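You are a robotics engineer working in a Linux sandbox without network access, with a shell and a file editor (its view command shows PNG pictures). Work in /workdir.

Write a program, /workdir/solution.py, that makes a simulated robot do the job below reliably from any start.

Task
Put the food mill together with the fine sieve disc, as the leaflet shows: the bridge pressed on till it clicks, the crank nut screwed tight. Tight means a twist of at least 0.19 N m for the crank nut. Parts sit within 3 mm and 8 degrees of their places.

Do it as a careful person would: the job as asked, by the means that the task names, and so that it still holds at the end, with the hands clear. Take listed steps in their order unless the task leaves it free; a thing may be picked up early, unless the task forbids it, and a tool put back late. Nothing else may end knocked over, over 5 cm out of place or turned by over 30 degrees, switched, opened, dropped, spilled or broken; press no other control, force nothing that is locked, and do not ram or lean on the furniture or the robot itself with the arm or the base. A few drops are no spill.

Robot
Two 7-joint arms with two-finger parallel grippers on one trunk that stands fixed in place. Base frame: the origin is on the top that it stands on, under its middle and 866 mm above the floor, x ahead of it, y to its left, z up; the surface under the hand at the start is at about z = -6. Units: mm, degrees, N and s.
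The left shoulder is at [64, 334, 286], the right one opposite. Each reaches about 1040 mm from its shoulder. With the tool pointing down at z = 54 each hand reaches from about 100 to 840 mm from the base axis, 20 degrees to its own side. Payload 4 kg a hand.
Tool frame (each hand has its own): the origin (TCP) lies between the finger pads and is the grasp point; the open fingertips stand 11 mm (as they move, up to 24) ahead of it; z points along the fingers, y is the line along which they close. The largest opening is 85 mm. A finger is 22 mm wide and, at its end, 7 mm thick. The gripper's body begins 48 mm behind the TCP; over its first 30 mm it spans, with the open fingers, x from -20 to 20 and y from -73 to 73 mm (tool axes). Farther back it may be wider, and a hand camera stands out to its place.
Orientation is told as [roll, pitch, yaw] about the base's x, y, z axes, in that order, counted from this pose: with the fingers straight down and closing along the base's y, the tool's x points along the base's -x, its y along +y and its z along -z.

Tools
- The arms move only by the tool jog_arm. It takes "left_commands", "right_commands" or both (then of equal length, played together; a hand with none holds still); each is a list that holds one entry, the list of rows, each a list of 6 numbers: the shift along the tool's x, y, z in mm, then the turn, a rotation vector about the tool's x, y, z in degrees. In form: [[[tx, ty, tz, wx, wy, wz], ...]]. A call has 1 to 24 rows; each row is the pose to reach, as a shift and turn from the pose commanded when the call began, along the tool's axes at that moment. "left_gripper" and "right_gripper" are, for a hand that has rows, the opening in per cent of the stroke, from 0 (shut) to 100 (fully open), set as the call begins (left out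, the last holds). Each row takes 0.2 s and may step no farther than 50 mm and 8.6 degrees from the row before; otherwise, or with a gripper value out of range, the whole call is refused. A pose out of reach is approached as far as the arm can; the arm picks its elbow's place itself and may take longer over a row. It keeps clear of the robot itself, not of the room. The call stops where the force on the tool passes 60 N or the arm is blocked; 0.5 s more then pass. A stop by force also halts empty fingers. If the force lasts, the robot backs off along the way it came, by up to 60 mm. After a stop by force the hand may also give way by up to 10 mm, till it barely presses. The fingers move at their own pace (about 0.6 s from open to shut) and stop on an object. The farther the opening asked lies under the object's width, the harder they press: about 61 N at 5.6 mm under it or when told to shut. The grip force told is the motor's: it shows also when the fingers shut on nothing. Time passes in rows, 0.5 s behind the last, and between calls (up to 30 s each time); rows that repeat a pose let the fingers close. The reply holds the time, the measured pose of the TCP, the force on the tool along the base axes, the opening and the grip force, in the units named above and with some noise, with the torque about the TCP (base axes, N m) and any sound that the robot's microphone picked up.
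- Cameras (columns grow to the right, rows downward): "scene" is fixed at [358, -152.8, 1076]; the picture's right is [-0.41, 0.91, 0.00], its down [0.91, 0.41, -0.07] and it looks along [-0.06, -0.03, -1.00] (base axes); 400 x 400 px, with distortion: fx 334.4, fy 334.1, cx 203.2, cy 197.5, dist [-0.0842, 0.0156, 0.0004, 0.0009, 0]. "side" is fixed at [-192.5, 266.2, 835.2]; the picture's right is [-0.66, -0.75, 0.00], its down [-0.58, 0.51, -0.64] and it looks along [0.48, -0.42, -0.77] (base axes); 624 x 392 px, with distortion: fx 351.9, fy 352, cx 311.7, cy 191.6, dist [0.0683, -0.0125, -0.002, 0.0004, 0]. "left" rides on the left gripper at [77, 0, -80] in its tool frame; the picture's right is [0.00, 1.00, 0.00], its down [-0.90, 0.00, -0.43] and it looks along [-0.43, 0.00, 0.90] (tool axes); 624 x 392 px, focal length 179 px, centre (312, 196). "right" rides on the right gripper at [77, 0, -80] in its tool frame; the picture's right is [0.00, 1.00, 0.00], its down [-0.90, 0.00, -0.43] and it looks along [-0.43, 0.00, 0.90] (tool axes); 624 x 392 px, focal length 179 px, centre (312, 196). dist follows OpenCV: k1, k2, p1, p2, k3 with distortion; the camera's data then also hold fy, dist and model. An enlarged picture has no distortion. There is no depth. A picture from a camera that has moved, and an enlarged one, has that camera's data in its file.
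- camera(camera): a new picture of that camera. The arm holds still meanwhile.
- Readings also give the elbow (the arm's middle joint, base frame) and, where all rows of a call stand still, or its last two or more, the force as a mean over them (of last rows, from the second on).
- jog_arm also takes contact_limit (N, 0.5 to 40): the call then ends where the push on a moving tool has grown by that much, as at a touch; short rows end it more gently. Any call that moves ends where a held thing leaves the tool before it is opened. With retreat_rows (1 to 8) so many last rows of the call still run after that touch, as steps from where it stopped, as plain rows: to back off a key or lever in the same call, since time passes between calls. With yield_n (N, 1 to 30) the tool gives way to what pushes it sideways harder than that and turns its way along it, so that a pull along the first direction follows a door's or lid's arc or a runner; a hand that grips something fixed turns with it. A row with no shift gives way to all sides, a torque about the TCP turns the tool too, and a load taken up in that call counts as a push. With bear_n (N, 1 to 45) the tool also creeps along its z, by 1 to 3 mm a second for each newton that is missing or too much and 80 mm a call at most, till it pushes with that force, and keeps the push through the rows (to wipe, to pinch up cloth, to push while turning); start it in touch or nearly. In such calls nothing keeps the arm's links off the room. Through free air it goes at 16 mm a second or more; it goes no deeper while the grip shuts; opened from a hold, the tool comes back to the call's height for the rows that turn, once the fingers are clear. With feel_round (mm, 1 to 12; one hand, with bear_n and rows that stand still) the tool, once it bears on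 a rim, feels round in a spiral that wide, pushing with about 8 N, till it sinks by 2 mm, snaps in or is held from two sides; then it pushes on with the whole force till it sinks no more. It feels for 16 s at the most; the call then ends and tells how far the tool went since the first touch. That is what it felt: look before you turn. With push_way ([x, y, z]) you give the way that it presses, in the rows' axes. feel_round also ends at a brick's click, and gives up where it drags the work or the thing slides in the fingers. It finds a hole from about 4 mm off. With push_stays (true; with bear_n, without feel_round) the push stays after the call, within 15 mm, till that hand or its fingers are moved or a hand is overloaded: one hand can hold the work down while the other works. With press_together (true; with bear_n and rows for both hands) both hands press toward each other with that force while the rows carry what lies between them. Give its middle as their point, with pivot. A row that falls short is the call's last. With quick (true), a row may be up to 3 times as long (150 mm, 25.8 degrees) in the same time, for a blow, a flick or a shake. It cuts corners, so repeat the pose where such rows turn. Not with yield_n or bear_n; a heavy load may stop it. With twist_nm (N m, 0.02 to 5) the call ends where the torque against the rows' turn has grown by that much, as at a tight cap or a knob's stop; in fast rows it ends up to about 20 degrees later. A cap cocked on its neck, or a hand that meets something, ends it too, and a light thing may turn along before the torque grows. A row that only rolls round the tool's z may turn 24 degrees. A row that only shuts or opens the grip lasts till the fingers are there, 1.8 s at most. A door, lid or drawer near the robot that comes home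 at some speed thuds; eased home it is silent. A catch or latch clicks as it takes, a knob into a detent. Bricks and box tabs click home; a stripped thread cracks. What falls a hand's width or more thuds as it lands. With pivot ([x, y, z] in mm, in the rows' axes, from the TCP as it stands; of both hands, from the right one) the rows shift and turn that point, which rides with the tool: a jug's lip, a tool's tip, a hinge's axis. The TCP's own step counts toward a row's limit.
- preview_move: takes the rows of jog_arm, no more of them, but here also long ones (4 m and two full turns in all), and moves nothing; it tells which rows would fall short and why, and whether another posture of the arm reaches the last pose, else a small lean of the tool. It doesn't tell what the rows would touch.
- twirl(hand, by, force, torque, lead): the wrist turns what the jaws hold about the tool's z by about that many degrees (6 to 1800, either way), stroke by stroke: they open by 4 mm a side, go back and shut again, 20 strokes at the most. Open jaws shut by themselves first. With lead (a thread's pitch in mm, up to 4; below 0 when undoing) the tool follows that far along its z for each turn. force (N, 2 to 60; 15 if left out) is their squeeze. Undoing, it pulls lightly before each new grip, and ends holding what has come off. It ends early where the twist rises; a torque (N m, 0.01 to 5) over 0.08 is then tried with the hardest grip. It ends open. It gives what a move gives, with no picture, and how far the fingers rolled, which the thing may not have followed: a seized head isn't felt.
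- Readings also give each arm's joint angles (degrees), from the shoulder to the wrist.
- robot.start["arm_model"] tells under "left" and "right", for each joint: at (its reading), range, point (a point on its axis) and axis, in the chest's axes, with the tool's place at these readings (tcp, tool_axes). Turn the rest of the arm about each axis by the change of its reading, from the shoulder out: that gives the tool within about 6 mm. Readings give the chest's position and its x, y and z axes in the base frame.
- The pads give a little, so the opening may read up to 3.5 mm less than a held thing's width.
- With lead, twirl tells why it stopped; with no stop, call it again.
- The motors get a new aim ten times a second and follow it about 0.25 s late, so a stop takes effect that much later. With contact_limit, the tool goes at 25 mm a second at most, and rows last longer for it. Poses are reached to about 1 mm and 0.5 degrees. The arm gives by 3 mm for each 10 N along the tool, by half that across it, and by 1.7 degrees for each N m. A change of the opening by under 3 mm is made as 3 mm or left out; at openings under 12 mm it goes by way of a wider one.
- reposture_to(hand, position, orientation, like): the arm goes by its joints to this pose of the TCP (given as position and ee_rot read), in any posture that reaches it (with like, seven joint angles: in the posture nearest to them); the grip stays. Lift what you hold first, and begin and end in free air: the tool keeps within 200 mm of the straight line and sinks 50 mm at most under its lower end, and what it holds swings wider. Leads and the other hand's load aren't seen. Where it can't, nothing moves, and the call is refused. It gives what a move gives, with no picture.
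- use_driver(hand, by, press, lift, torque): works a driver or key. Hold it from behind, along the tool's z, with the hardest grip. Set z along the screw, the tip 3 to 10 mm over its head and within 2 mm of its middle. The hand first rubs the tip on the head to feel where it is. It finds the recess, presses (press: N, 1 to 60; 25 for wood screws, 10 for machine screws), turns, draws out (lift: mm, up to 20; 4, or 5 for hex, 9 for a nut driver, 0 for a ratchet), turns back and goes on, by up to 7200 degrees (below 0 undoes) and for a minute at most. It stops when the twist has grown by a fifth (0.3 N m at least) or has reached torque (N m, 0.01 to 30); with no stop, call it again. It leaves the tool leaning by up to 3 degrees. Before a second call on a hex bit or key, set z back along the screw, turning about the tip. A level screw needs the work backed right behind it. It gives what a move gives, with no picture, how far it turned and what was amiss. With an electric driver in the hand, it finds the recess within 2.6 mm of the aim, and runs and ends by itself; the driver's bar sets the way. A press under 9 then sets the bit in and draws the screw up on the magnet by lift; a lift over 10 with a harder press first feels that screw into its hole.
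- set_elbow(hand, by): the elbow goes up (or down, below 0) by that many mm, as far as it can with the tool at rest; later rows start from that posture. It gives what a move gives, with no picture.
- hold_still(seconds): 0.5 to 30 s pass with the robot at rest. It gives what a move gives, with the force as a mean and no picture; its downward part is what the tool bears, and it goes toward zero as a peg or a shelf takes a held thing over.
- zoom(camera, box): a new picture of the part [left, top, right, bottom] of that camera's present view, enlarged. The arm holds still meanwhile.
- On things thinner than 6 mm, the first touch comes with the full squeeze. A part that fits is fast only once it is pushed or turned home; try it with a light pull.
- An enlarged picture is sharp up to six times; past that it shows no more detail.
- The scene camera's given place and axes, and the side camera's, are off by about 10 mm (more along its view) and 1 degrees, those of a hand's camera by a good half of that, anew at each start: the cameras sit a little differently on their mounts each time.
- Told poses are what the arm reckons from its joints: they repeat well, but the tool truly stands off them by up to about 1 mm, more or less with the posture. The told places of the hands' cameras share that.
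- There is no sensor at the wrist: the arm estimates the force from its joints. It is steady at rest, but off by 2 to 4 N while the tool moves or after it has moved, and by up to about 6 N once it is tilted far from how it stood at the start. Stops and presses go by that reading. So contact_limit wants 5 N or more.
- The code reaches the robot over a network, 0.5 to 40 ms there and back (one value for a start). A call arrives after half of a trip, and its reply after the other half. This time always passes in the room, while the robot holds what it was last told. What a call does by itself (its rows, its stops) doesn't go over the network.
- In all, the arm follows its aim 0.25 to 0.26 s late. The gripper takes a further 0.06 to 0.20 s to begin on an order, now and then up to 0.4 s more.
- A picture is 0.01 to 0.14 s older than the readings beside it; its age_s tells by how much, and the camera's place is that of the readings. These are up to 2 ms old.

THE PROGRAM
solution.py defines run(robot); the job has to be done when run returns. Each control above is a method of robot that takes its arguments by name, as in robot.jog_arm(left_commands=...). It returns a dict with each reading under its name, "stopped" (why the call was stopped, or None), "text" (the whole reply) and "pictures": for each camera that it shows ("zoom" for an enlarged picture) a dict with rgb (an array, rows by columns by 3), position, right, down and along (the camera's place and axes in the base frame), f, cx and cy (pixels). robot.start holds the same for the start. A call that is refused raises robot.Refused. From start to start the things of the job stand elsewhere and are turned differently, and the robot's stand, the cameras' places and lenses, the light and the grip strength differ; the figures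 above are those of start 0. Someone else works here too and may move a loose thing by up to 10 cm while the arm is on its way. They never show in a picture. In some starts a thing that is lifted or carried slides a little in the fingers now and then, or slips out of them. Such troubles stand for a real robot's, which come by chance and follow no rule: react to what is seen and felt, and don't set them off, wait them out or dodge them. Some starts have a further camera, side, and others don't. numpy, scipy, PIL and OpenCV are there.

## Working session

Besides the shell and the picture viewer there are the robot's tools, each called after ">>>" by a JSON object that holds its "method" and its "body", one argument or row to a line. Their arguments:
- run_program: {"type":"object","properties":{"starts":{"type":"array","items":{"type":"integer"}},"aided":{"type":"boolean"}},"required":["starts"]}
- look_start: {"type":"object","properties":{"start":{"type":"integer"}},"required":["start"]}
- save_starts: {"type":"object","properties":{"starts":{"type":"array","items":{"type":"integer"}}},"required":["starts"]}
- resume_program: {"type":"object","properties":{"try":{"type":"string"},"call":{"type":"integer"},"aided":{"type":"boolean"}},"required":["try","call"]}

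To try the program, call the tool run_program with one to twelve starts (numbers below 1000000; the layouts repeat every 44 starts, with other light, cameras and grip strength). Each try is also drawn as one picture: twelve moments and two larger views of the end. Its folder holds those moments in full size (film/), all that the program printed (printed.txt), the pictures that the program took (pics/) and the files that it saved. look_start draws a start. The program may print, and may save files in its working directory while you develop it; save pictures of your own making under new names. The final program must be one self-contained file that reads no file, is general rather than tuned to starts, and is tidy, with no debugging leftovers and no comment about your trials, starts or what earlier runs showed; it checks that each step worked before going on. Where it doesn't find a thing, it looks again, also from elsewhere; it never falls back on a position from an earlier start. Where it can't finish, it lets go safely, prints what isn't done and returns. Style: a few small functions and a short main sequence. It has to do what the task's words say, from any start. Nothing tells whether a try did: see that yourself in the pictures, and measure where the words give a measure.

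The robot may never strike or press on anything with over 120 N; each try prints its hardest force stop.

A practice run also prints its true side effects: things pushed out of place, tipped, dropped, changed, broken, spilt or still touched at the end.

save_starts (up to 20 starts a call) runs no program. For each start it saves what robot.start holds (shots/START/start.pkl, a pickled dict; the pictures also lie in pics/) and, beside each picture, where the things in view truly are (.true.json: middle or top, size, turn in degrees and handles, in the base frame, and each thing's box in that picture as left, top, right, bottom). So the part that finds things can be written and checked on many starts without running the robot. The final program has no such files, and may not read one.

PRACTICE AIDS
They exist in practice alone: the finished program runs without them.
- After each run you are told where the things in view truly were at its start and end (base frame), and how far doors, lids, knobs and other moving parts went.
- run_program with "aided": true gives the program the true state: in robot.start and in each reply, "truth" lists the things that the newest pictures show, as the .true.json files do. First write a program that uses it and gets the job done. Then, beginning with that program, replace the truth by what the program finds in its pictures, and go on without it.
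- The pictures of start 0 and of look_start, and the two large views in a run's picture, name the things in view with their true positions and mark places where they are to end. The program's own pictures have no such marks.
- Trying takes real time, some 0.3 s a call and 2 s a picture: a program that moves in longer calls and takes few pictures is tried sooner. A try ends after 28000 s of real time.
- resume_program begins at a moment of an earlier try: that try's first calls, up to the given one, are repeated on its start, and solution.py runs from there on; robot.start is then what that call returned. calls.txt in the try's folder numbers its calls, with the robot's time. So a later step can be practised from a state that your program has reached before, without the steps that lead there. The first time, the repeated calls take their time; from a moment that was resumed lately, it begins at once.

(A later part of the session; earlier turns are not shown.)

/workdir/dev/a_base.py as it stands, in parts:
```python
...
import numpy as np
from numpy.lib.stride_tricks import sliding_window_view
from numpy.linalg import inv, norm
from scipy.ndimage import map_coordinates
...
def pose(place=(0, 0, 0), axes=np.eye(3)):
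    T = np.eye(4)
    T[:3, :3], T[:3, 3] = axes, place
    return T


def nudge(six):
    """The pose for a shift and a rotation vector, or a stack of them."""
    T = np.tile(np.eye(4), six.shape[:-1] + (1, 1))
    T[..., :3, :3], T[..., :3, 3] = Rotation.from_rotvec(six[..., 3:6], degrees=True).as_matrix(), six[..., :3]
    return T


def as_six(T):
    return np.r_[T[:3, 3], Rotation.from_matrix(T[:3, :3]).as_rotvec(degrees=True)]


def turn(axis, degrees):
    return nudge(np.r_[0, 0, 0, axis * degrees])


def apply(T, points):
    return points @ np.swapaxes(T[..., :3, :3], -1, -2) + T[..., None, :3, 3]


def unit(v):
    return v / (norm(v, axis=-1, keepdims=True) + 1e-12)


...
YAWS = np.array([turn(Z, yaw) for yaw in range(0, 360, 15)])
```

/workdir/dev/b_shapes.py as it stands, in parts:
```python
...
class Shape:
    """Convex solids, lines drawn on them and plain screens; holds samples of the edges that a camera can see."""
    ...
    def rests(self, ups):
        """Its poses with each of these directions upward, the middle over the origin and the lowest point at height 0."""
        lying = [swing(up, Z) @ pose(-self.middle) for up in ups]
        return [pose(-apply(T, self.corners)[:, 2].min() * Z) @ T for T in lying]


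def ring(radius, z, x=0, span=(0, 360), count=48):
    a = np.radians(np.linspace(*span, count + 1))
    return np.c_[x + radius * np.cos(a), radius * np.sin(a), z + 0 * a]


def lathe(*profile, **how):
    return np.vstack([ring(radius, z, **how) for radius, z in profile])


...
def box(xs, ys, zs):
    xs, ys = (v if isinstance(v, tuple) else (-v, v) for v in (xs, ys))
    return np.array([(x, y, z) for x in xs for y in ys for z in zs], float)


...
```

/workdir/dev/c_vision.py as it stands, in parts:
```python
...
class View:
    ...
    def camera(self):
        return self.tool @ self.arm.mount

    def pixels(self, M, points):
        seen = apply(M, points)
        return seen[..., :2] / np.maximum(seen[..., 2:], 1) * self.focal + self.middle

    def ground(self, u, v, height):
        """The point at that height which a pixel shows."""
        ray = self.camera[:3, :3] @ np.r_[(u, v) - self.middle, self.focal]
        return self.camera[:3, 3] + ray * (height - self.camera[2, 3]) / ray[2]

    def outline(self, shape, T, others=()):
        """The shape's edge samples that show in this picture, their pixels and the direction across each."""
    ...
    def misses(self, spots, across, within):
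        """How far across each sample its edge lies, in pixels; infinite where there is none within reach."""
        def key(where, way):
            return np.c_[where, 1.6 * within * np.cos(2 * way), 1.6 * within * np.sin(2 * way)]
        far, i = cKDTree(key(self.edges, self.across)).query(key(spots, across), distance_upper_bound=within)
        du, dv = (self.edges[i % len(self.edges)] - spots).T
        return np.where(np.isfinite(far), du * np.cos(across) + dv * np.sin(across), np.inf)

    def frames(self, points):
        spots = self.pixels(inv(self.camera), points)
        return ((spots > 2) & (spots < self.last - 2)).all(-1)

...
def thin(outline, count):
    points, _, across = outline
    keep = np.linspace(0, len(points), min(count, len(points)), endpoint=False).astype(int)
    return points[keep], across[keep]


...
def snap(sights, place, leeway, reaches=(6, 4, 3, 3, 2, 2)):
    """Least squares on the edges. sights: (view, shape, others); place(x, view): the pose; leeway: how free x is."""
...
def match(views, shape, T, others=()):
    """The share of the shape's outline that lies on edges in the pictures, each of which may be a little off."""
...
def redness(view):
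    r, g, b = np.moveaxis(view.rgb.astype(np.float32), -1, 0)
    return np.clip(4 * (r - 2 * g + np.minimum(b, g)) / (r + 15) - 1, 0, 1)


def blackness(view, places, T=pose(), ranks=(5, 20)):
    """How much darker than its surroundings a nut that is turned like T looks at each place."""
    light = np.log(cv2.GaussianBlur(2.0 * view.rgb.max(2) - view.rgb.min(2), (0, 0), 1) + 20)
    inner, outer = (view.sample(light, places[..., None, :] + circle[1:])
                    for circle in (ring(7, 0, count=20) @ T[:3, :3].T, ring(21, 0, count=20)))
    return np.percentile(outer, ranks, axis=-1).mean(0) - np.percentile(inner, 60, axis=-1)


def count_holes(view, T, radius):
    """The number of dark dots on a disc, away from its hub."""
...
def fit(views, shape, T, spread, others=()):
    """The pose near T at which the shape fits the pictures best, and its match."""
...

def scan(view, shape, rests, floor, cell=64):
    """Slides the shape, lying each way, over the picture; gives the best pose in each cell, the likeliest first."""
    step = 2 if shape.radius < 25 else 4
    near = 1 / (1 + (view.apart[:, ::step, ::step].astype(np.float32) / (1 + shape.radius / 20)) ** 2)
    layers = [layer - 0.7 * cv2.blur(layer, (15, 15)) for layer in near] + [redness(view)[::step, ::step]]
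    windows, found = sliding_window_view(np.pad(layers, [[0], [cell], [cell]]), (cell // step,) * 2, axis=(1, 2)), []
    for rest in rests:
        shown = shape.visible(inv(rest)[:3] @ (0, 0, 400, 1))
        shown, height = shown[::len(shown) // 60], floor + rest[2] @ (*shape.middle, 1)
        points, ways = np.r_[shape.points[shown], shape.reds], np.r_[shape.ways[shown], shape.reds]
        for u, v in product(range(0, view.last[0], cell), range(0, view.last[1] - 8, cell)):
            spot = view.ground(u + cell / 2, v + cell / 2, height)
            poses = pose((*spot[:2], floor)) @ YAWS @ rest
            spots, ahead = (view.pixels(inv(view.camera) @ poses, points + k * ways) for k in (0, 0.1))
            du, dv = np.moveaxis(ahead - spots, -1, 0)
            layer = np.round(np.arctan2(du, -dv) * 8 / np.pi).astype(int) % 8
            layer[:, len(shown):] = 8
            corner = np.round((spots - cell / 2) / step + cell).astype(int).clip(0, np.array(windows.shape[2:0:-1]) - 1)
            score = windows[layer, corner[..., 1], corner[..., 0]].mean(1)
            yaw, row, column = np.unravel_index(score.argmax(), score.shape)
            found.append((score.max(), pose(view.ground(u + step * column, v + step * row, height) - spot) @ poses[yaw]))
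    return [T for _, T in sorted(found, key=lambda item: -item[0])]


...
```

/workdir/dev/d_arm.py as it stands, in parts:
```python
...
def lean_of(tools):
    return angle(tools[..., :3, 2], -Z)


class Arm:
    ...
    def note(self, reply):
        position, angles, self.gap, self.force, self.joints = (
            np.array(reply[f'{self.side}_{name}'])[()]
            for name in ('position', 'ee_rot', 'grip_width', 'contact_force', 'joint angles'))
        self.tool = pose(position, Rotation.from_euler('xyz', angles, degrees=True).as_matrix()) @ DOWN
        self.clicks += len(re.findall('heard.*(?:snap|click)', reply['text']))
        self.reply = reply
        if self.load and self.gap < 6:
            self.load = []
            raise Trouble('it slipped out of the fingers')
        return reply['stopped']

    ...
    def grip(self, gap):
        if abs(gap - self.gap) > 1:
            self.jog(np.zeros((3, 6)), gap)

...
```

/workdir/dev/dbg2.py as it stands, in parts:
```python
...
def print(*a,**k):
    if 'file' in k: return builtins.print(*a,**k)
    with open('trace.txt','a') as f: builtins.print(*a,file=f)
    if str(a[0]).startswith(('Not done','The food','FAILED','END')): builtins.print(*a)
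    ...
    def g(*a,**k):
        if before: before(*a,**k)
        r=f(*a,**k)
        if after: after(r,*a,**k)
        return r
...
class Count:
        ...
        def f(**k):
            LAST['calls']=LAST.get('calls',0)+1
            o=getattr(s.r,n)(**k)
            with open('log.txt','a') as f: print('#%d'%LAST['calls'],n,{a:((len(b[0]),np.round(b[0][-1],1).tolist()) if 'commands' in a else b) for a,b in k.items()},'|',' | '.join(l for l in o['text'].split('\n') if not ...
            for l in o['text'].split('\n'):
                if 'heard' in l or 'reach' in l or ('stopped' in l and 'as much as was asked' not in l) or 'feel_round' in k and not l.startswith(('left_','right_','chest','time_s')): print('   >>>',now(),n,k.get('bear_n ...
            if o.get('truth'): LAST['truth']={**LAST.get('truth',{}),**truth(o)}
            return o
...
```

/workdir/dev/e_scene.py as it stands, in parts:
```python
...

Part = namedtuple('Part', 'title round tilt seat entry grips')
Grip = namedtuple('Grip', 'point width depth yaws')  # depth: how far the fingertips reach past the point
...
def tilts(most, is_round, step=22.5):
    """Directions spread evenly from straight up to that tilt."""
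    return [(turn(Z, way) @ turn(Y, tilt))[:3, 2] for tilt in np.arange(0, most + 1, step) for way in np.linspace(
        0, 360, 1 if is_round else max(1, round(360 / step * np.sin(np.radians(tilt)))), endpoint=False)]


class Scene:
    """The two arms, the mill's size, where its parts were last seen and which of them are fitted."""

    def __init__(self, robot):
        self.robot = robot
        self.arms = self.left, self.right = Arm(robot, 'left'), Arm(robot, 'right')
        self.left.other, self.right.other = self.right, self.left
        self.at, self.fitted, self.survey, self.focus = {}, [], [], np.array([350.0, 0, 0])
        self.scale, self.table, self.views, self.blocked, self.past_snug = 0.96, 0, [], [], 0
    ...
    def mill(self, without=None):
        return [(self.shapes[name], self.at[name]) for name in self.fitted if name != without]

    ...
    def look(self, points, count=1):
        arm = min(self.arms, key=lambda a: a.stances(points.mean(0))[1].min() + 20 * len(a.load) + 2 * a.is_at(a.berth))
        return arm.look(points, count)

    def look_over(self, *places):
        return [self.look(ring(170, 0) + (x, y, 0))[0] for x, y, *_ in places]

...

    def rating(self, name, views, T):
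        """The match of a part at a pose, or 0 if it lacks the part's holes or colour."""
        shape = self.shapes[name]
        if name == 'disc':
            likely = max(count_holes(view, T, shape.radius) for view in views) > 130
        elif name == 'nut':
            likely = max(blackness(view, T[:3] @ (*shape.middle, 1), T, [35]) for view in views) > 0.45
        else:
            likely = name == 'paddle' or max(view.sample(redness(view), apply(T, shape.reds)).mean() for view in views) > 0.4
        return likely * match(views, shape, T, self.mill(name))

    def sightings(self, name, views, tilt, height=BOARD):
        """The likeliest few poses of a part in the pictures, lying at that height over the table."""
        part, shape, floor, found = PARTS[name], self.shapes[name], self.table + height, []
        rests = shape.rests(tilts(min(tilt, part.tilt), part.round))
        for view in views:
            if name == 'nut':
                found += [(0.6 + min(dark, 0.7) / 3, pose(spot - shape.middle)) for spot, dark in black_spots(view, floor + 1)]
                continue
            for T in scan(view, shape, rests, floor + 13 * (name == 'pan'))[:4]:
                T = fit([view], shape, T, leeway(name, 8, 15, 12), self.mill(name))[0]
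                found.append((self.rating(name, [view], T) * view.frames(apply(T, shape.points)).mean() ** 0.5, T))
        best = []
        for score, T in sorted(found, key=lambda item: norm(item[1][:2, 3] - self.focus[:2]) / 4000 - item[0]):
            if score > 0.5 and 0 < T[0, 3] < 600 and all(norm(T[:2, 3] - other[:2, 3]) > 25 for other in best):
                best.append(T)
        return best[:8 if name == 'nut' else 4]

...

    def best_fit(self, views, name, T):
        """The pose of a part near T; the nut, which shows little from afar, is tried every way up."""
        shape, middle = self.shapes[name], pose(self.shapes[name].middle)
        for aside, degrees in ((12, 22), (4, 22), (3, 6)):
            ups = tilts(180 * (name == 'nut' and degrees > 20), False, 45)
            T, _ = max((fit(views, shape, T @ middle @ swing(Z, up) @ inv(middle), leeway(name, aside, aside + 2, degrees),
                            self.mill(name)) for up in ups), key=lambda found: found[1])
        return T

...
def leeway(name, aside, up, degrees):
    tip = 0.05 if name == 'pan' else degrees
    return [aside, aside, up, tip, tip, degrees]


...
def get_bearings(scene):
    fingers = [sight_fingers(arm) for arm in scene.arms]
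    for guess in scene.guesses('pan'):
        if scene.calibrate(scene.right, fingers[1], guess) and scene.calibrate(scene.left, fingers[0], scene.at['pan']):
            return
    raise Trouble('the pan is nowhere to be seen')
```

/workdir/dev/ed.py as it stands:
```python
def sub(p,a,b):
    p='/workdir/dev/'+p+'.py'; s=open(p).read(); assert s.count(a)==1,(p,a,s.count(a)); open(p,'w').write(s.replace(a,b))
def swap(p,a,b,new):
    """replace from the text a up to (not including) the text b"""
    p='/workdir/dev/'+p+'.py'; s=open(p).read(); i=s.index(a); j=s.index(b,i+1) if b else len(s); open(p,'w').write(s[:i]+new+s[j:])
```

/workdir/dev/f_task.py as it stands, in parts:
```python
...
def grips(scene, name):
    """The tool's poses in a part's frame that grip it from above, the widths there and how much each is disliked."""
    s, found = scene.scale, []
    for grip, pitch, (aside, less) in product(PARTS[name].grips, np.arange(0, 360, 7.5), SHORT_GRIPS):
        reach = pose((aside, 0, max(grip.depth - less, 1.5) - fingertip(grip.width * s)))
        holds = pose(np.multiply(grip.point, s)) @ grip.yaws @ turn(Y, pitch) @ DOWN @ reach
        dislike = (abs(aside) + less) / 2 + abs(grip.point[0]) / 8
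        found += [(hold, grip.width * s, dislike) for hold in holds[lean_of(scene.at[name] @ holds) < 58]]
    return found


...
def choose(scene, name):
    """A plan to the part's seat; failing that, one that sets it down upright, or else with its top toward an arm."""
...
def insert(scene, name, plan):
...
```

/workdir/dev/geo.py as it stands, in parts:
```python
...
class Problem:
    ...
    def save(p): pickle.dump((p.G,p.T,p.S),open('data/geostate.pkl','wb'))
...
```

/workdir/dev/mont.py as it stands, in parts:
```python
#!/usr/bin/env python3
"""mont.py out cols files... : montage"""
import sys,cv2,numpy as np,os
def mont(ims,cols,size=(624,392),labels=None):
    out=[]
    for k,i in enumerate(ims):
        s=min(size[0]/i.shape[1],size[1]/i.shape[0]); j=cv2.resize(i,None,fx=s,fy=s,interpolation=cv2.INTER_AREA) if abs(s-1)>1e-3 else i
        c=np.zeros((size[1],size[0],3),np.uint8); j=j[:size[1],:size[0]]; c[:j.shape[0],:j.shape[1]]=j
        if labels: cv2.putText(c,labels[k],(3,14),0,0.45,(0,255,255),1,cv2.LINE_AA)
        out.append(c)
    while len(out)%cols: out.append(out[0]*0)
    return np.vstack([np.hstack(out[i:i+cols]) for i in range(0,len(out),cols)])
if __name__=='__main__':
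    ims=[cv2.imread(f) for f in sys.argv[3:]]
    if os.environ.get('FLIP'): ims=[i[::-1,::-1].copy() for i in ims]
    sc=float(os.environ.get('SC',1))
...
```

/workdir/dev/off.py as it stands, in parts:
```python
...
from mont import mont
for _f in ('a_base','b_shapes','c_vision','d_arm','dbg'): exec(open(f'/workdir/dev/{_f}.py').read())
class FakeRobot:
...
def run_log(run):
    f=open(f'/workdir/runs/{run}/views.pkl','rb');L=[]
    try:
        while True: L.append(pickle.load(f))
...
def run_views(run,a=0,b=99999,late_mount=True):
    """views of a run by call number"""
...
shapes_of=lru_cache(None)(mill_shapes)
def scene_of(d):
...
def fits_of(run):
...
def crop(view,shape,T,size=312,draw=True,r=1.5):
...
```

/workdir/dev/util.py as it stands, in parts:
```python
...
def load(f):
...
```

View /workdir/tmp/a.png

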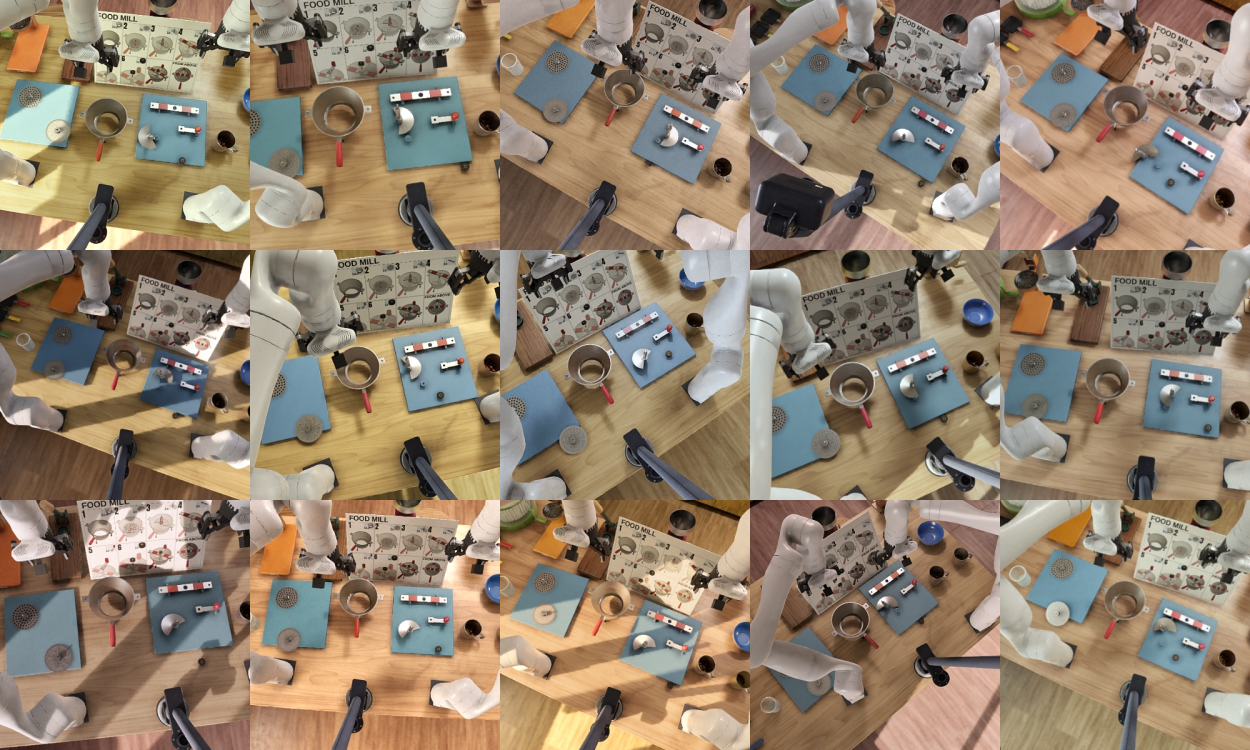

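```bash
cd /workdir && cat > tmp/s4.py <<'E'
exec(open('/workdir/dev/off.py').read())
V=run_views('030_start48',147,203);sc=scene_of(V[147].d);sh=sc.shapes['paddle'];m=pose(sh.middle);T0=np.load('tmp/T48.npy')
ups=unit(np.array([Z,(-.3,.95,-.1),(0,-.88,-.47),(.75,-.45,-.47),(-.75,-.45,-.47)]))
def comb(views,shape,rests,centre,others,soft,sub,mask):
    grid=np.mgrid[-160:160:4,-160:160:4,:1].reshape(3,-1).T;found=[];lay=[]
    for v in views:
        near=1/(1+(v.apart.astype(np.float32)/soft)**2);l=np.array([a-sub*cv2.blur(a,(31,31)) for a in near])
        if mask:
            for o,P in others[:1]:
                mk=np.zeros(l.shape[1:],np.uint8);cv2.fillConvexPoly(mk,cv2.convexHull(np.int32(v.pixels(inv(v.camera)@P,lathe((86,0),(57,-75))))),1);l[:,mk>0]=mask
        lay.append(l)
    for rest,yaw in product(rests,range(0,360,10)):
        T=pose(centre)@turn(Z,yaw)@rest;score=0
        for v,l in zip(views,lay):
            pts,ac=thin(v.outline(shape,T),50);M=inv(v.camera)
            seen=np.float32(apply(M@T,pts))+np.float32(grid@M[:3,:3].T)[:,None]
            uv=(seen[...,:2]/seen[...,2:]*v.focal+np.float32(v.middle+.5)).astype(np.int32).clip(0,v.last)
            score=score+l[np.round(ac*8/np.pi).astype(int)%8,uv[...,1],uv[...,0]].mean(1)
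        found.append((score.max()/len(views),pose(grid[score.argmax()])@T))
    return sorted(found,key=lambda f:-f[0])
for ns in ((147,181,187),(147,)):
  vs=[V[n] for n in ns]
  for how in ((2,.7,0),(2,.7,.15),(3,.7,.15),(3,1,.1)):
    t0=time.time();R=comb(vs,sh,sh.rests(ups),(330,100,sc.table+4),sc.mill(),*how)
    k=next((k for k,(s,P) in enumerate(R) if norm(as_six(inv(T0)@P))<30),None)
    print(ns,how,'%.0fs'%(time.time()-t0),k,k is not None and '%.2f'%R[k][0],[('%.2f'%s,np.int32(P[:2,3]).tolist()) for s,P in R[:4]],flush=True)
E
python3 tmp/s4.py
```

```text
(147, 181, 187) (2, 0.7, 0) 8s 9 0.20 [('0.23', [443, -53]), ('0.22', [450, 28]), ('0.22', [432, -35]), ('0.22', [459, 2])]
(147, 181, 187) (2, 0.7, 0.15) 8s 0 0.23 [('0.23', [302, 75]), ('0.23', [443, -53]), ('0.22', [313, 58]), ('0.22', [450, 28])]
(147, 181, 187) (3, 0.7, 0.15) 8s 2 0.26 [('0.26', [432, -35]), ('0.26', [389, -6]), ('0.26', [302, 75]), ('0.25', [389, -8])]
(147, 181, 187) (3, 1, 0.1) 8s 2 0.14 [('0.16', [389, -6]), ('0.15', [389, -8]), ('0.14', [302, 75]), ('0.14', [390, -8])]
(147,) (2, 0.7, 0) 3s 80 0.23 [('0.30', [335, 80]), ('0.29', [207, 104]), ('0.28', [312, 125]), ('0.28', [345, 54])]
(147,) (2, 0.7, 0.15) 3s 6 0.26 [('0.29', [335, 80]), ('0.29', [207, 104]), ('0.28', [345, 54]), ('0.28', [199, 82])]
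(147,) (3, 0.7, 0.15) 3s 8 0.29 [('0.32', [207, 104]), ('0.32', [199, 82]), ('0.32', [389, -6]), ('0.31', [321, -24])]
(147,) (3, 1, 0.1) 3s 37 0.16 [('0.22', [389, -6]), ('0.21', [321, -24]), ('0.20', [207, 104]), ('0.20', [347, -2])]
```

```bash
cd /workdir && mkdir -p tmp/bak5 && cp dev/*.py tmp/bak5/ && cat > tmp/x.py <<'E'
import sys; sys.path.insert(0,'dev')
from ed import *
sub('a_base',"from numpy.lib.stride_tricks import sliding_window_view\n","")
swap('c_vision','def scan(',None,'''def peaks(scores, apart):
    """Where a grid of scores is highest within that many cells, as indices, the highest first."""
    rows, columns = np.nonzero(scores == cv2.dilate(scores, np.ones((2 * apart + 1,) * 2)))
    return sorted(zip(rows, columns), key=lambda cell: -scores[cell])


def patch(view, height, step):
    """A square grid of points at that height, round the middle of a picture."""
    return view.ground(*view.last / 2, height) + np.dstack(np.mgrid[-170:170:step, -170:170:step, :1])


def scan(views, shape, rests, floor):
    """Slides the shape, lying each way, over a patch that the pictures show; gives the likeliest poses."""
    grid, found = patch(views[0], floor, 4), []
    middle = grid.mean((0, 1))
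    nears = [1 / (1 + (view.apart.astype(np.float32) / (1 + shape.radius / 35)) ** 2) for view in views]
    layers = [np.array([*(k - 0.7 * cv2.blur(k, (41, 41)) for k in near), redness(view)]) for view, near in zip(views, nears)]
    for rest, yaw in product(rests, range(0, 360, 10)):
        T, scores = pose(middle) @ turn(Z, yaw) @ rest, 0
        for view, layer in zip(views, layers):
            points, across = thin(view.outline(shape, T), 50)
            which = np.r_[np.round(across * 8 / np.pi) % 8, [8] * len(shape.reds)].astype(int)
            seen = apply(inv(view.camera) @ T, np.r_[points, shape.reds]) + ((grid - middle) @ view.camera[:3, :3])[:, :, None]
            u, v = ((seen[..., k] / seen[..., 2] * view.focal + view.middle[k] + 0.5).astype(int).clip(0, view.last[k]) for k in (0, 1))
            scores = scores + layer[which, v, u].mean(-1)
        found += [(scores[cell], pose(grid[cell] - middle) @ T) for cell in peaks(scores, 8)[:3]]
    return [T for _, T in sorted(found, key=lambda item: -item[0])]


def black_spots(views, height):
    """The places in the pictures that may be the nut, and how black each is."""
    grid = patch(views[0], height, 2.5)
    dark = np.median([blackness(view, grid) for view in views], axis=0)
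    return [(grid[cell], dark[cell]) for cell in peaks(dark, 7) if dark[cell] > 0.2]


def distinct(poses, count, degrees=999):
    """The first few of the poses that differ from each other in place, or in turn by that much."""
    kept = []
    for T in poses:
        if len(kept) < count and all(norm(as_six(inv(T) @ other) / np.repeat((25, degrees), 3)) > 1 for other in kept):
            kept.append(T)
    return kept
''')
swap('e_scene','Part = namedtuple','class Scene','''Part = namedtuple('Part', 'title round seat entry ups grips')
Grip = namedtuple('Grip', 'point width depth turns')  # depth: how far the fingertips reach past the point
VANE_GRIPS = [Grip(turn(Z, way)[:3, :3] @ (42, 0, z), 2, 10, turn(Z, way) @ turn(X, 90 + slope) @ YAWS[::12])
              for way, z, slope in ((45, -7.8, 7), (105, -0.9, 11), (165, 8.4, 13))]
PARTS = {  # seat: its height over the rim; entry: how far it slides to the seat; ups: the ways up that it may lie
    'pan': Part('pan', False, 0, 0, [Z], []),
    'disc': Part('fine sieve disc', True, -72, 20, [Z, X + Z], [Grip((0, 0, 10), 22, 5, YAWS)]),
    'paddle': Part('paddle', False, -56, 16, [Z, (3, 1, 9), (-3, 9, -1), (-7, -5, -5), (0, -9, -5), (7, -5, -5)],
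                   [Grip((0, 0, 44), 15, 12, YAWS), *VANE_GRIPS]),
    'bridge': Part('bridge', False, 0, 30, [Z], [Grip((x, 0, 3), 26, 8, YAWS[::12]) for x in (0, 55, -55)]),
    'crank': Part('crank', False, 9.5, 20, [Z, Y, -Y, (4, 0, -9)],
                  [Grip((0, 0, 6), 24, 5, YAWS[::12]), Grip((64, 0, 31), 22, 10, YAWS)]),
    'nut': Part('crank nut', True, 26.8, 4, [], [Grip((0, 0, 8), 27, 5.5, YAWS)])}
BOARD, PAN_HEIGHT = 12, 100.3
PLACES = np.array([(x, y, 0) for y in (440, 220, 0, -220, -440) for x in (180, 380)])
EVERY_WAY = [np.array(way) for way in product((0, 1, -1), repeat=3)][1:]


''')
swap('e_scene','    def look_over(','    def rating(','''    def look_over(self, place, count=1):
        return self.look(ring(170, 0) + (*place[:2], 0), count)

''')
swap('e_scene','    def sightings(','    def best_fit(','''    def sightings(self, name, views, height=BOARD):
        """Likely poses of a part in pictures of one patch, lying at about that height over the table, and their ratings."""
        shape, floor = self.shapes[name], self.table + height + 13 * (name == 'pan')
        if name == 'nut':
            return [(0.6 + min(dark, 0.7) / 3, pose(spot - shape.middle)) for spot, dark in black_spots(views, floor)]
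        poses = distinct(scan(views, shape, shape.rests(np.array(PARTS[name].ups)), floor), 8 * len(views) - 3, 30)
        poses = [fit(views, shape, T, leeway(name, 8, 15, 12), self.mill(name))[0] for T in poses]
        return [(self.rating(name, views, T) * views[0].frames(apply(T, shape.points)).mean() ** 0.5, T) for T in poses]

    def likeliest(self, sightings, count=4):
        ranked = sorted(sightings, key=lambda item: norm(item[1][:2, 3] - self.focus[:2]) / 4000 - item[0])
        return distinct([T for score, T in ranked if score > 0.5 and 0 < T[0, 3] < 600], count)

    def guesses(self, name):
        """Where a part may be: where it was last seen, then in new pictures from several sides, from the last trouble out."""
        if name in self.at:
            yield self.at[name]
        else:
            yield from self.likeliest([found for views in self.survey for found in self.sightings(name, views)])
        for place in [self.focus, *sorted(PLACES, key=lambda place: norm(place - self.focus))]:
            views = self.look_over(place, 3)
            by_mill = self.fitted and norm((place - self.at['pan'][:3, 3])[:2]) < 160
            for height in (BOARD / 2, PAN_HEIGHT * 0.3, PAN_HEIGHT)[:3 if by_mill else 1]:
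                yield from self.likeliest(self.sightings(name, views, height), 3)

''')
sub('e_scene',"ups = tilts(180 * (name == 'nut' and degrees > 20), False, 45)","ups = EVERY_WAY if name == 'nut' and degrees > 20 else [Z]")
sub('e_scene',"    for guess in scene.guesses('pan'):","    scene.survey = [scene.look_over(place) for place in PLACES]\n    for guess in scene.guesses('pan'):")
sub('f_task',"grip.yaws","grip.turns")
sub('f_task',"abs(grip.point[0]) / 8","norm(grip.point[:2]) / 6")
sub('d_arm',"if self.load and self.gap < 6:","if self.load and (self.gap < 0.5 or 'left the tool' in (reply['stopped'] or '')):")
E
python3 tmp/x.py; sed -i "s/^wrap(Scene,'sightings'.*/wrap(Scene,'likeliest',lambda r,s,f,*c:print(now(),'sightings',[(np.int32(T[:3,3]).tolist(),round(float(next(a for a,b in f if b is T)),2)) for T in r]))/" dev/dbg2.py
cat > tmp/s5.py <<'E'
exec(open('/workdir/dev/off.py').read())
for run in sys.argv[1:]:
    L=run_log(run);nos=[d['no'] for d in L if 'look_over' in d['by']][:10];V=run_views(run,nos[0],nos[-1])
    for name in PARTS:
        d=next((d for d in L if name in d['at']),None)
        if not d: continue
        sc=scene_of(d);T0=sc.at[name];sc.fitted=[] if name=='pan' else ['pan'];t0=time.time()
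        if name=='pan': sc.table=0;sc.shapes=shapes_of(.96)
        f=[x for n in nos for x in sc.sightings(name,[V[n]])];r=sc.likeliest(f)
        print(run,name,[(round(norm((T-T0)[:2,3])),round(float(next(a for a,b in f if b is T)),2)) for T in r],'%.0fs'%(time.time()-t0),flush=True)
E
grep -a -o "stopped.*" runs/028_start39/log.txt | head -3; (timeout 575 python3 tmp/s5.py 028_start51 028_start39 028_start37 > tmp/o1.txt 2>&1 & timeout 575 python3 tmp/s5.py 027_start57 027_start44 027_start48 >tmp/o2.txt 2>&1; wait); cat tmp/o1.txt tmp/o2.txt
```

```text
stopped in row 12 (right hand): the force on the tool changed by as much as was asked; the commanded pose now lies on the row's line, as far along as the tool got
stopped in row 6 (right hand): the held thing left the tool; the commanded pose is now the measured one
stopped in row 13 (right hand): the force on the tool changed by as much as was asked; the commanded pose now lies on the row's line, as far along as the tool got
028_start51 pan [(2, 0.84)] 72s
028_start51 disc [(1, 0.93)] 23s
028_start51 paddle [(0, 0.83), (470, 0.61), (562, 0.61), (9, 0.51)] 44s
028_start51 bridge [(0, 0.99)] 20s
028_start51 crank [(2, 0.86), (68, 0.67), (306, 0.61), (288, 0.54)] 34s
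028_start51 nut [(5, 0.83), (514, 0.83), (431, 0.83), (325, 0.82)] 1s
028_start39 pan [(2, 0.82)] 76s
028_start39 disc [(1, 0.95), (56, 0.63)] 24s
028_start39 paddle [(1, 0.86), (429, 0.68), (435, 0.65), (414, 0.6)] 43s
028_start39 bridge [(254, 0.99)] 20s
028_start37 pan [(1, 0.85)] 55s
028_start37 disc [(0, 0.94)] 33s
027_start57 pan [(1, 0.88)] 73s
027_start57 disc [(0, 0.94)] 23s
027_start57 paddle [(0, 0.83), (393, 0.66), (426, 0.63), (240, 0.51)] 44s
027_start57 bridge [(0, 0.98)] 20s
027_start57 crank [(1, 0.85), (340, 0.64), (313, 0.63), (115, 0.61)] 35s
027_start57 nut [(113, 0.82), (5, 0.81), (359, 0.81), (202, 0.83)] 1s
027_start44 pan [(0, 0.91)] 76s
027_start44 disc [] 24s
027_start44 paddle [(1, 0.88), (487, 0.65), (519, 0.58), (49, 0.53)] 44s
027_start44 bridge [(1, 0.99), (96, 0.57)] 22s
027_start44 crank [(1, 0.91), (349, 0.84), (310, 0.69), (324, 0.64)] 49s
027_start44 nut [(3, 0.83), (792, 0.81), (207, 0.76), (163, 0.8)] 1s
027_start48 pan [(3, 0.9)] 46s
027_start48 disc [(1, 0.9)] 25s
027_start48 paddle [(1, 0.83), (387, 0.64), (247, 0.59), (9, 0.54)] 47s
027_start48 bridge [(0, 0.98), (100, 0.56), (99, 0.51)] 21s
```

```bash
cd /workdir && cat > tmp/s6.py <<'E'
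exec(open('/workdir/dev/off.py').read())
run='027_start44';name='disc'
L=run_log(run);nos=[d['no'] for d in L if 'look_over' in d['by']][:10];V=run_views(run,nos[0],nos[-1])
d=next((d for d in L if name in d['at']),None);sc=scene_of(d);T0=sc.at[name];sc.fitted=['pan'];sh=sc.shapes[name];print(T0[:3,3],sc.table)
for n in nos[:4]:
    v=V[n];P=distinct(scan([v],sh,sh.rests(np.array(PARTS[name].ups)),sc.table+12),5,30)
    print(n,patch(v,0,4).mean((0,1)),[np.int32(T[:3,3]).tolist() for T in P],'true: match %.2f'%match([v],sh,T0),count_holes(v,T0,sh.radius))
E
python3 tmp/s6.py
```

```text
[168.06 180.48   6.01] -5.686929910432042
19 [205.46 483.     0.  ] [[208, 357, 42], [215, 357, 42], [313, 305, 42], [215, 358, 42], [73, 592, 6]] true: match 0.96 206
22 [406.38 411.29   0.  ] [[326, 242, 6], [326, 242, 6], [326, 242, 6], [326, 242, 6], [326, 242, 6]] true: match 0.96 17
25 [181.93 168.39   0.  ] [[326, 242, 6], [326, 242, 6], [326, 242, 6], [326, 242, 6], [326, 242, 6]] true: match 0.92 367
28 [388.54 182.62   0.  ] [[328, 242, 6], [328, 242, 6], [328, 242, 6], [328, 242, 6], [328, 242, 6]] true: match 0.96 356
```

```bash
cd /workdir && cat > tmp/x.py <<'E'
import sys; sys.path.insert(0,'dev')
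from ed import *
swap('c_vision','def patch(','    nears = ','''def patch(middle, step):
    return middle + np.dstack(np.mgrid[-170:170:step, -170:170:step, :1])


def scan(views, shape, rests, middle):
    """Slides the shape, lying each way, over a patch that the pictures show; gives the likeliest poses first."""
    grid, found = patch(middle, 4), []
''')
sub('c_vision',"def black_spots(views, height):","def black_spots(views, middle):")
sub('c_vision',"patch(views[0], height, 2.5)","patch(middle, 2.5)")
swap('c_vision','def distinct(',None,'''def distinct(poses, count, axes=0):
    """The first few of the poses that differ from each other in place or in the last so many of their axes."""
    kept, weights = [], np.r_[[0] * (3 - axes), [50] * axes, 1]
    for T in poses:
        if len(kept) < count and all(norm((T - other) * weights, axis=0).max() > 25 for other in kept):
            kept.append(T)
    return kept
''')
swap('e_scene','    def sightings(','        poses = [fit(','''    def sightings(self, name, views, place, height=BOARD):
        """Likely poses of a part in pictures of a place, lying at about that height over the table, and their ratings."""
        part, shape, middle = PARTS[name], self.shapes[name], np.r_[place[:2], self.table + height + 13 * (name == 'pan')]
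        if name == 'nut':
            return [(0.6 + min(dark, 0.7) / 3, pose(spot - shape.middle)) for spot, dark in black_spots(views, middle)]
        poses = distinct(scan(views, shape, shape.rests(np.array(part.ups)), middle), 8 * len(views) - 3, 2 - part.round)
''')
sub('e_scene',"[found for views in self.survey for found in self.sightings(name, views)]","[found for shot in zip(self.survey, PLACES) for found in self.sightings(name, *shot)]")
sub('e_scene',"self.sightings(name, views, height), 3)","self.sightings(name, views, place, height), 3)")
E
python3 tmp/x.py; sed -i 's/f=\[x for n in nos for x in sc.sightings(name,\[V\[n\]\])\]/f=[x for n,p in zip(nos,PLACES) for x in sc.sightings(name,[V[n]],p)]/; s/for name in PARTS:/for name in os.environ.get("P"," ".join(PARTS)).split():/' tmp/s5.py
cat > tmp/s7.py <<'E'
exec(open('/workdir/dev/off.py').read())
V=run_views('030_start48',147,203);sc=scene_of(V[147].d);T0=np.load('tmp/T48.npy');sc.focus=np.array([290,0,100.]);t0=time.time()
f=sc.sightings('paddle',[V[n] for n in (147,181,187)],np.array([330,100,0]),6)
r=sc.likeliest(f);print([(as_six(inv(T0)@T).round(),round(float(next(a for a,b in f if b is T)),2)) for T in r],time.time()-t0)
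def clutter(v,t,w): return 0
def free_spot(scene,name): return np.r_[220,-30,scene.table+6]
sc.at['paddle']=r[0];p=choose(sc,'paddle');print(p.arm.side,p.width,lean_of(r[0]@p.grip),lean_of(p.goal@p.grip),p.goal,p.to_seat)
E
(P=disc python3 tmp/s5.py 027_start44 028_start39 028_start51 & python3 tmp/s7.py; wait)
```

```text
027_start44 disc [(1, 0.93), (13, 0.71)] 25s
[(array([-150.,    2.,   30.,  -18.,  101.,  -29.]), 0.52)] 24.38311004638672
left 14.785272956724958 7.280289050191169 16.73193156554928 [[ -1.    -0.     0.   220.  ]
 [  0.    -0.     1.   -66.72]
 [  0.     1.     0.    28.66]
 [  0.     0.     0.     1.  ]] False
028_start39 disc [(0, 0.96), (39, 0.57), (35, 0.53)] 24s
028_start51 disc [(0, 0.96)] 24s
```

```bash
cd /workdir && cat > tmp/s8.py <<'E'
exec(open('/workdir/dev/off.py').read())
V=run_views('030_start48',147,203);sc=scene_of(V[147].d);T0=np.load('tmp/T48.npy');sh=sc.shapes['paddle']
src=open('/workdir/dev/c_vision.py').read();src=src[src.index('def scan('):src.index('def black_spots')]
for soft,bl in (('(1 + shape.radius / 35)',41),('2',31),('1.5',21)):
  exec(src.replace('(1 + shape.radius / 35)',soft).replace('41',str(bl)))
  for h in (0,6,12):
    vs=[V[n] for n in (147,181,187)]
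    P=distinct(scan(vs,sh,sh.rests(np.array(PARTS['paddle'].ups)),np.array([300,50,sc.table+h])),60,2)
    k=next((k for k,T in enumerate(P) if norm(as_six(inv(T0)@T))<30),None)
    print(soft,bl,h,k,k is not None and (as_six(inv(T0)@P[k]).round(),fit(vs,sh,P[k],leeway('paddle',8,15,12),sc.mill())[1]),flush=True)
E
python3 tmp/s8.py
```

```text
(1 + shape.radius / 35) 41 0 None False
(1 + shape.radius / 35) 41 6 None False
(1 + shape.radius / 35) 41 12 None False
2 31 0 None False
2 31 6 42 (array([ -8.,   5.,  -1.,  -0.,   2., -17.]), np.float64(0.65142727608152))
2 31 12 None False
1.5 21 0 None False
1.5 21 6 9 (array([ -8.,   5.,  -1.,  -0.,   2., -17.]), np.float64(0.65142727608152))
1.5 21 12 None False
```

```bash
cd /workdir && cat > tmp/s9.py <<'E'
exec(open('/workdir/dev/off.py').read())
ims=[]
for run in ('028_start39','028_start51'):
    for F in [F for F in fits_of(run) if F['name']=='paddle'][:2]:
        V=run_views(run,F['nos'][0],F['nos'][-1])
        ims+=[crop(V[n],shapes_of(V[n].d['scale'])['paddle'],F['T'],410,r=1.15) for n in F['nos']]
cv2.imwrite('tmp/a.png',mont(ims,3,(410,410)))
E
python3 tmp/s9.py
```

```text
(no output)
```

View /workdir/tmp/a.png

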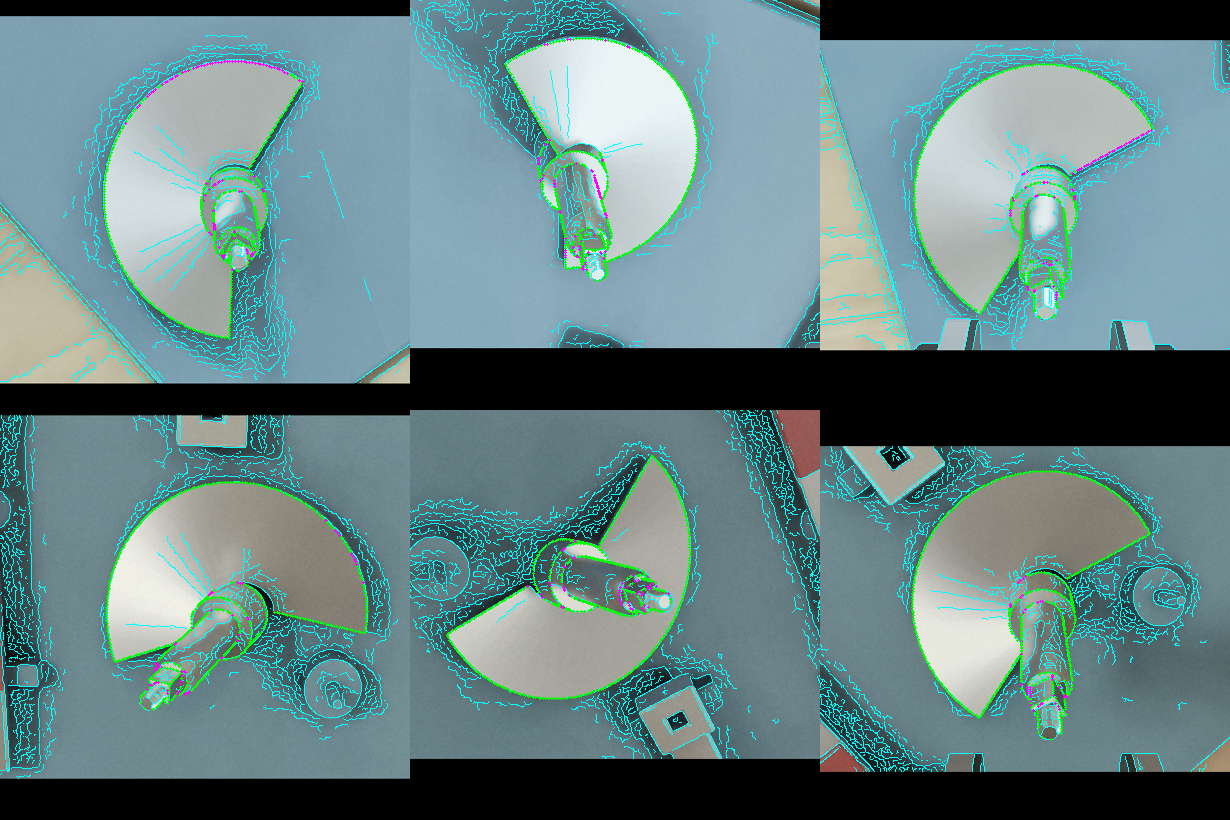

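```bash
cd /workdir && cat > tmp/s9.py <<'E'
exec(open('/workdir/dev/off.py').read())
V=run_views('030_start48',147,165);sc=scene_of(V[147].d);T0=np.load('tmp/T48.npy');sh=sc.shapes['paddle']
vs=[V[n] for n in (147,156,159,162,165)]
for a in (0,-8,-16,-22):
    T,s=fit(vs,sh,T0@turn(Z,a),[3,3,3,4,4,3],sc.mill());print(a,s,T[2,:3],apply(T,sh.corners)[:,2].min()-sc.table,T[:3]@np.r_[sc.scale*np.array((0,12.3,37)),1])
    if a==-16: T1=T
cv2.imwrite('tmp/a.png',mont([crop(V[n],sh,T1,410,draw=d,r=1.0) for d in (0,1) for n in (156,162,165)],3,(410,410)))
E
python3 tmp/s9.py
```

```text
0 0.6259012305430287 [-0.01  0.99 -0.1 ] -11.205904854168562 [318.88 109.42  20.99]
-8 0.6715367221907733 [-0.19  0.98 -0.08] -2.7679020653935336 [316.92 109.67  21.84]
-16 0.6683882402594175 [-0.27  0.96 -0.07] 1.3676522801107804 [316.06 109.94  22.08]
-22 0.6971573116096204 [-0.34  0.94 -0.11] -0.9528077664521994 [315.24 110.97  20.37]
```

View /workdir/tmp/a.png

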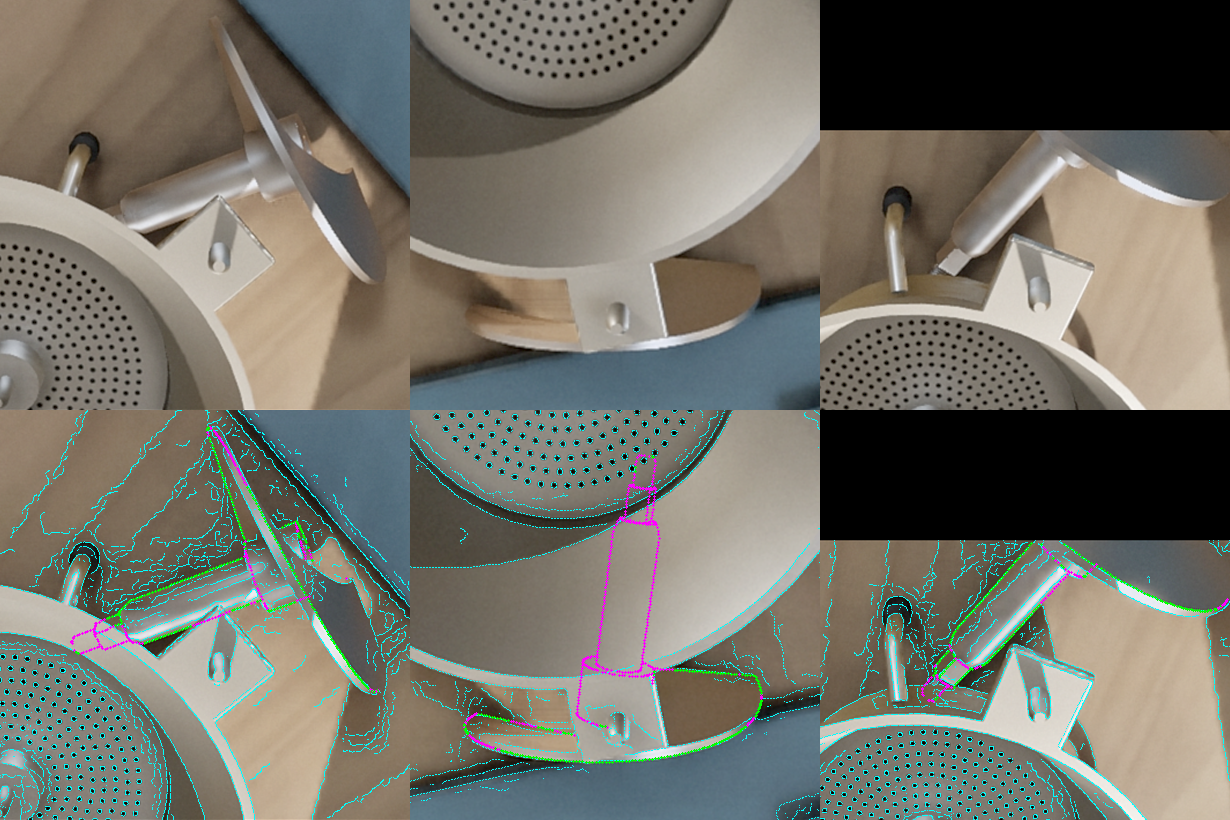

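```bash
cd /workdir && cat > tmp/s10.py <<'E'
exec(open('/workdir/dev/off.py').read())
V=run_views('030_start48',147,165);sc=scene_of(V[147].d);T0=np.load('tmp/T48.npy');sh=sc.shapes['paddle']
vs=[V[n] for n in (156,159,162,165)]
T1=fit(vs,sh,T0@turn(Z,-19),[3,3,3,4,4,1],sc.mill())[0];np.save('tmp/T48b.npy',T1)
G=[(vs,T1,sc.mill(),sc.scale,3)]
for run in ('028_start39','028_start51','031_start37'):
    for F in [F for F in fits_of(run) if F['name']=='paddle' and F['score']>.7][:3]:
        W=run_views(run,F['nos'][0],F['nos'][-1]);G.append(([W[n] for n in F['nos']],F['T'],(),W[F['nos'][0]].d['scale'],1))
def make(p,s):
    z0,z1,pw,th,top,bot=p
    blade=[ring(r,z0+(z1-z0)*np.linspace(0,1,43)**pw,span=(0,210),count=42) for r in (12,49)]
    vanes=[np.vstack([rim[[k,k+3]]-drop*Z for rim in blade for drop in (0.3,th-.3)]) for k in range(0,42,3)]
    return Shape([lathe((12,bot),(12,top)),lathe((7.5,top),(7.5,62),(5.8,66)),box(3.5,3.5,(66,76.5)),lathe((3,76.5),(3,85),(2,86))],
      [(np.vstack([blade[0][0],blade[1],blade[0][-1]])-d*Z,f) for f in (Z,-Z) for d in (0,th)],vanes,scale=s)
def score(p):
    S={};o=[]
    for vs,T,oth,s,w in G:
        sh=S[s]=S.get(s) or make(p,s)
        T2=T@nudge(snap([(v,sh,oth) for v in vs],lambda x,_:T@nudge(x),[1,1,1,1,1,1],(4,3,2)))
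        o.append(np.mean([np.mean(1/(1+(v.misses(*v.outline(sh,T2,oth)[1:],4)/1.2)**2)) for v in vs]))
    return np.average(o,weights=[g[-1] for g in G]),np.array(o)
p=np.array([-9.2,18,1.5,2.5,18,0]);st=np.array([1,1.5,.12,.5,1.5,1.5]);b,o=score(p);print(b,o,flush=True)
for it in range(3):
    for k in range(6):
        for sg in (1,-1):
            ok=False
            while True:
                q=p.copy();q[k]+=sg*st[k];c,o2=score(q)
                if c<=b: break
                p,b,o,ok=q,c,o2,True
            if ok: break
    print(p,b,o,flush=True);st*=.6
E
timeout 570 python3 tmp/s10.py
```

```text
0.7243422658528617 [0.49 0.74 0.88 0.82 0.74 0.84 0.8  0.85 0.83 0.73]
[-9.2 18.   1.5  0.  18.   0. ] 0.7954238325066528 [0.64 0.75 0.92 0.88 0.79 0.9  0.83 0.9  0.87 0.78]
[-9.2 18.   1.5  0.  18.   0. ] 0.7954238325066528 [0.64 0.75 0.92 0.88 0.79 0.9  0.83 0.9  0.87 0.78]
[-9.2  18.54  1.5   0.   18.    0.  ] 0.7963572891053357 [0.64 0.75 0.92 0.88 0.79 0.9  0.83 0.9  0.88 0.8 ]
```

```bash
cd /workdir && cat > tmp/s8.py <<'E'
exec(open('/workdir/dev/off.py').read())
V=run_views('030_start48',147,203);sc=scene_of(V[147].d);T0=np.load('tmp/T48b.npy');sh=sc.shapes['paddle']
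src=open('/workdir/dev/c_vision.py').read();src=src[src.index('def scan('):src.index('def black_spots')]
dil=int(sys.argv[1])
for soft,bl,sub in (('2',31,.7),('1.5',21,.7),('1.5',11,1),('1.5',15,.85)):
  s=src.replace('(1 + shape.radius / 35)',soft).replace('41',str(bl)).replace('0.7',str(sub))
  if dil: s=s.replace('patch(middle, 4)','patch(middle, 3)').replace('layer[which, v, u].mean(-1)','cv2.dilate(layer[which, v, u].mean(-1),None)')
  exec(s);o=[];t0=time.time()
  for h,c in ((0,0),(6,1),(6,2),(12,3)):
    vs=[V[n] for n in (147,181,187)]
    P=distinct(scan(vs,sh,sh.rests(np.array(PARTS['paddle'].ups)),np.array([300+c,50+c,sc.table+h])),90,2)
    o.append(next((k for k,T in enumerate(P) if norm(as_six(inv(T0)@T))<20),None))
  print(dil,soft,bl,sub,o,'%.0fs'%((time.time()-t0)/4),flush=True)
E
python3 tmp/s8.py 0 & python3 tmp/s8.py 1; wait
```

```text
0 2 31 0.7 [None, None, 17, None] 8s
1 2 31 0.7 [30, 24, 6, None] 13s
0 1.5 21 0.7 [None, None, 19, None] 8s
0 1.5 11 1 [None, None, None, None] 8s
1 1.5 21 0.7 [None, 14, 11, None] 12s
0 1.5 15 0.85 [None, None, None, None] 8s
1 1.5 11 1 [49, None, 76, None] 13s
1 1.5 15 0.85 [17, 24, 18, None] 12s
```

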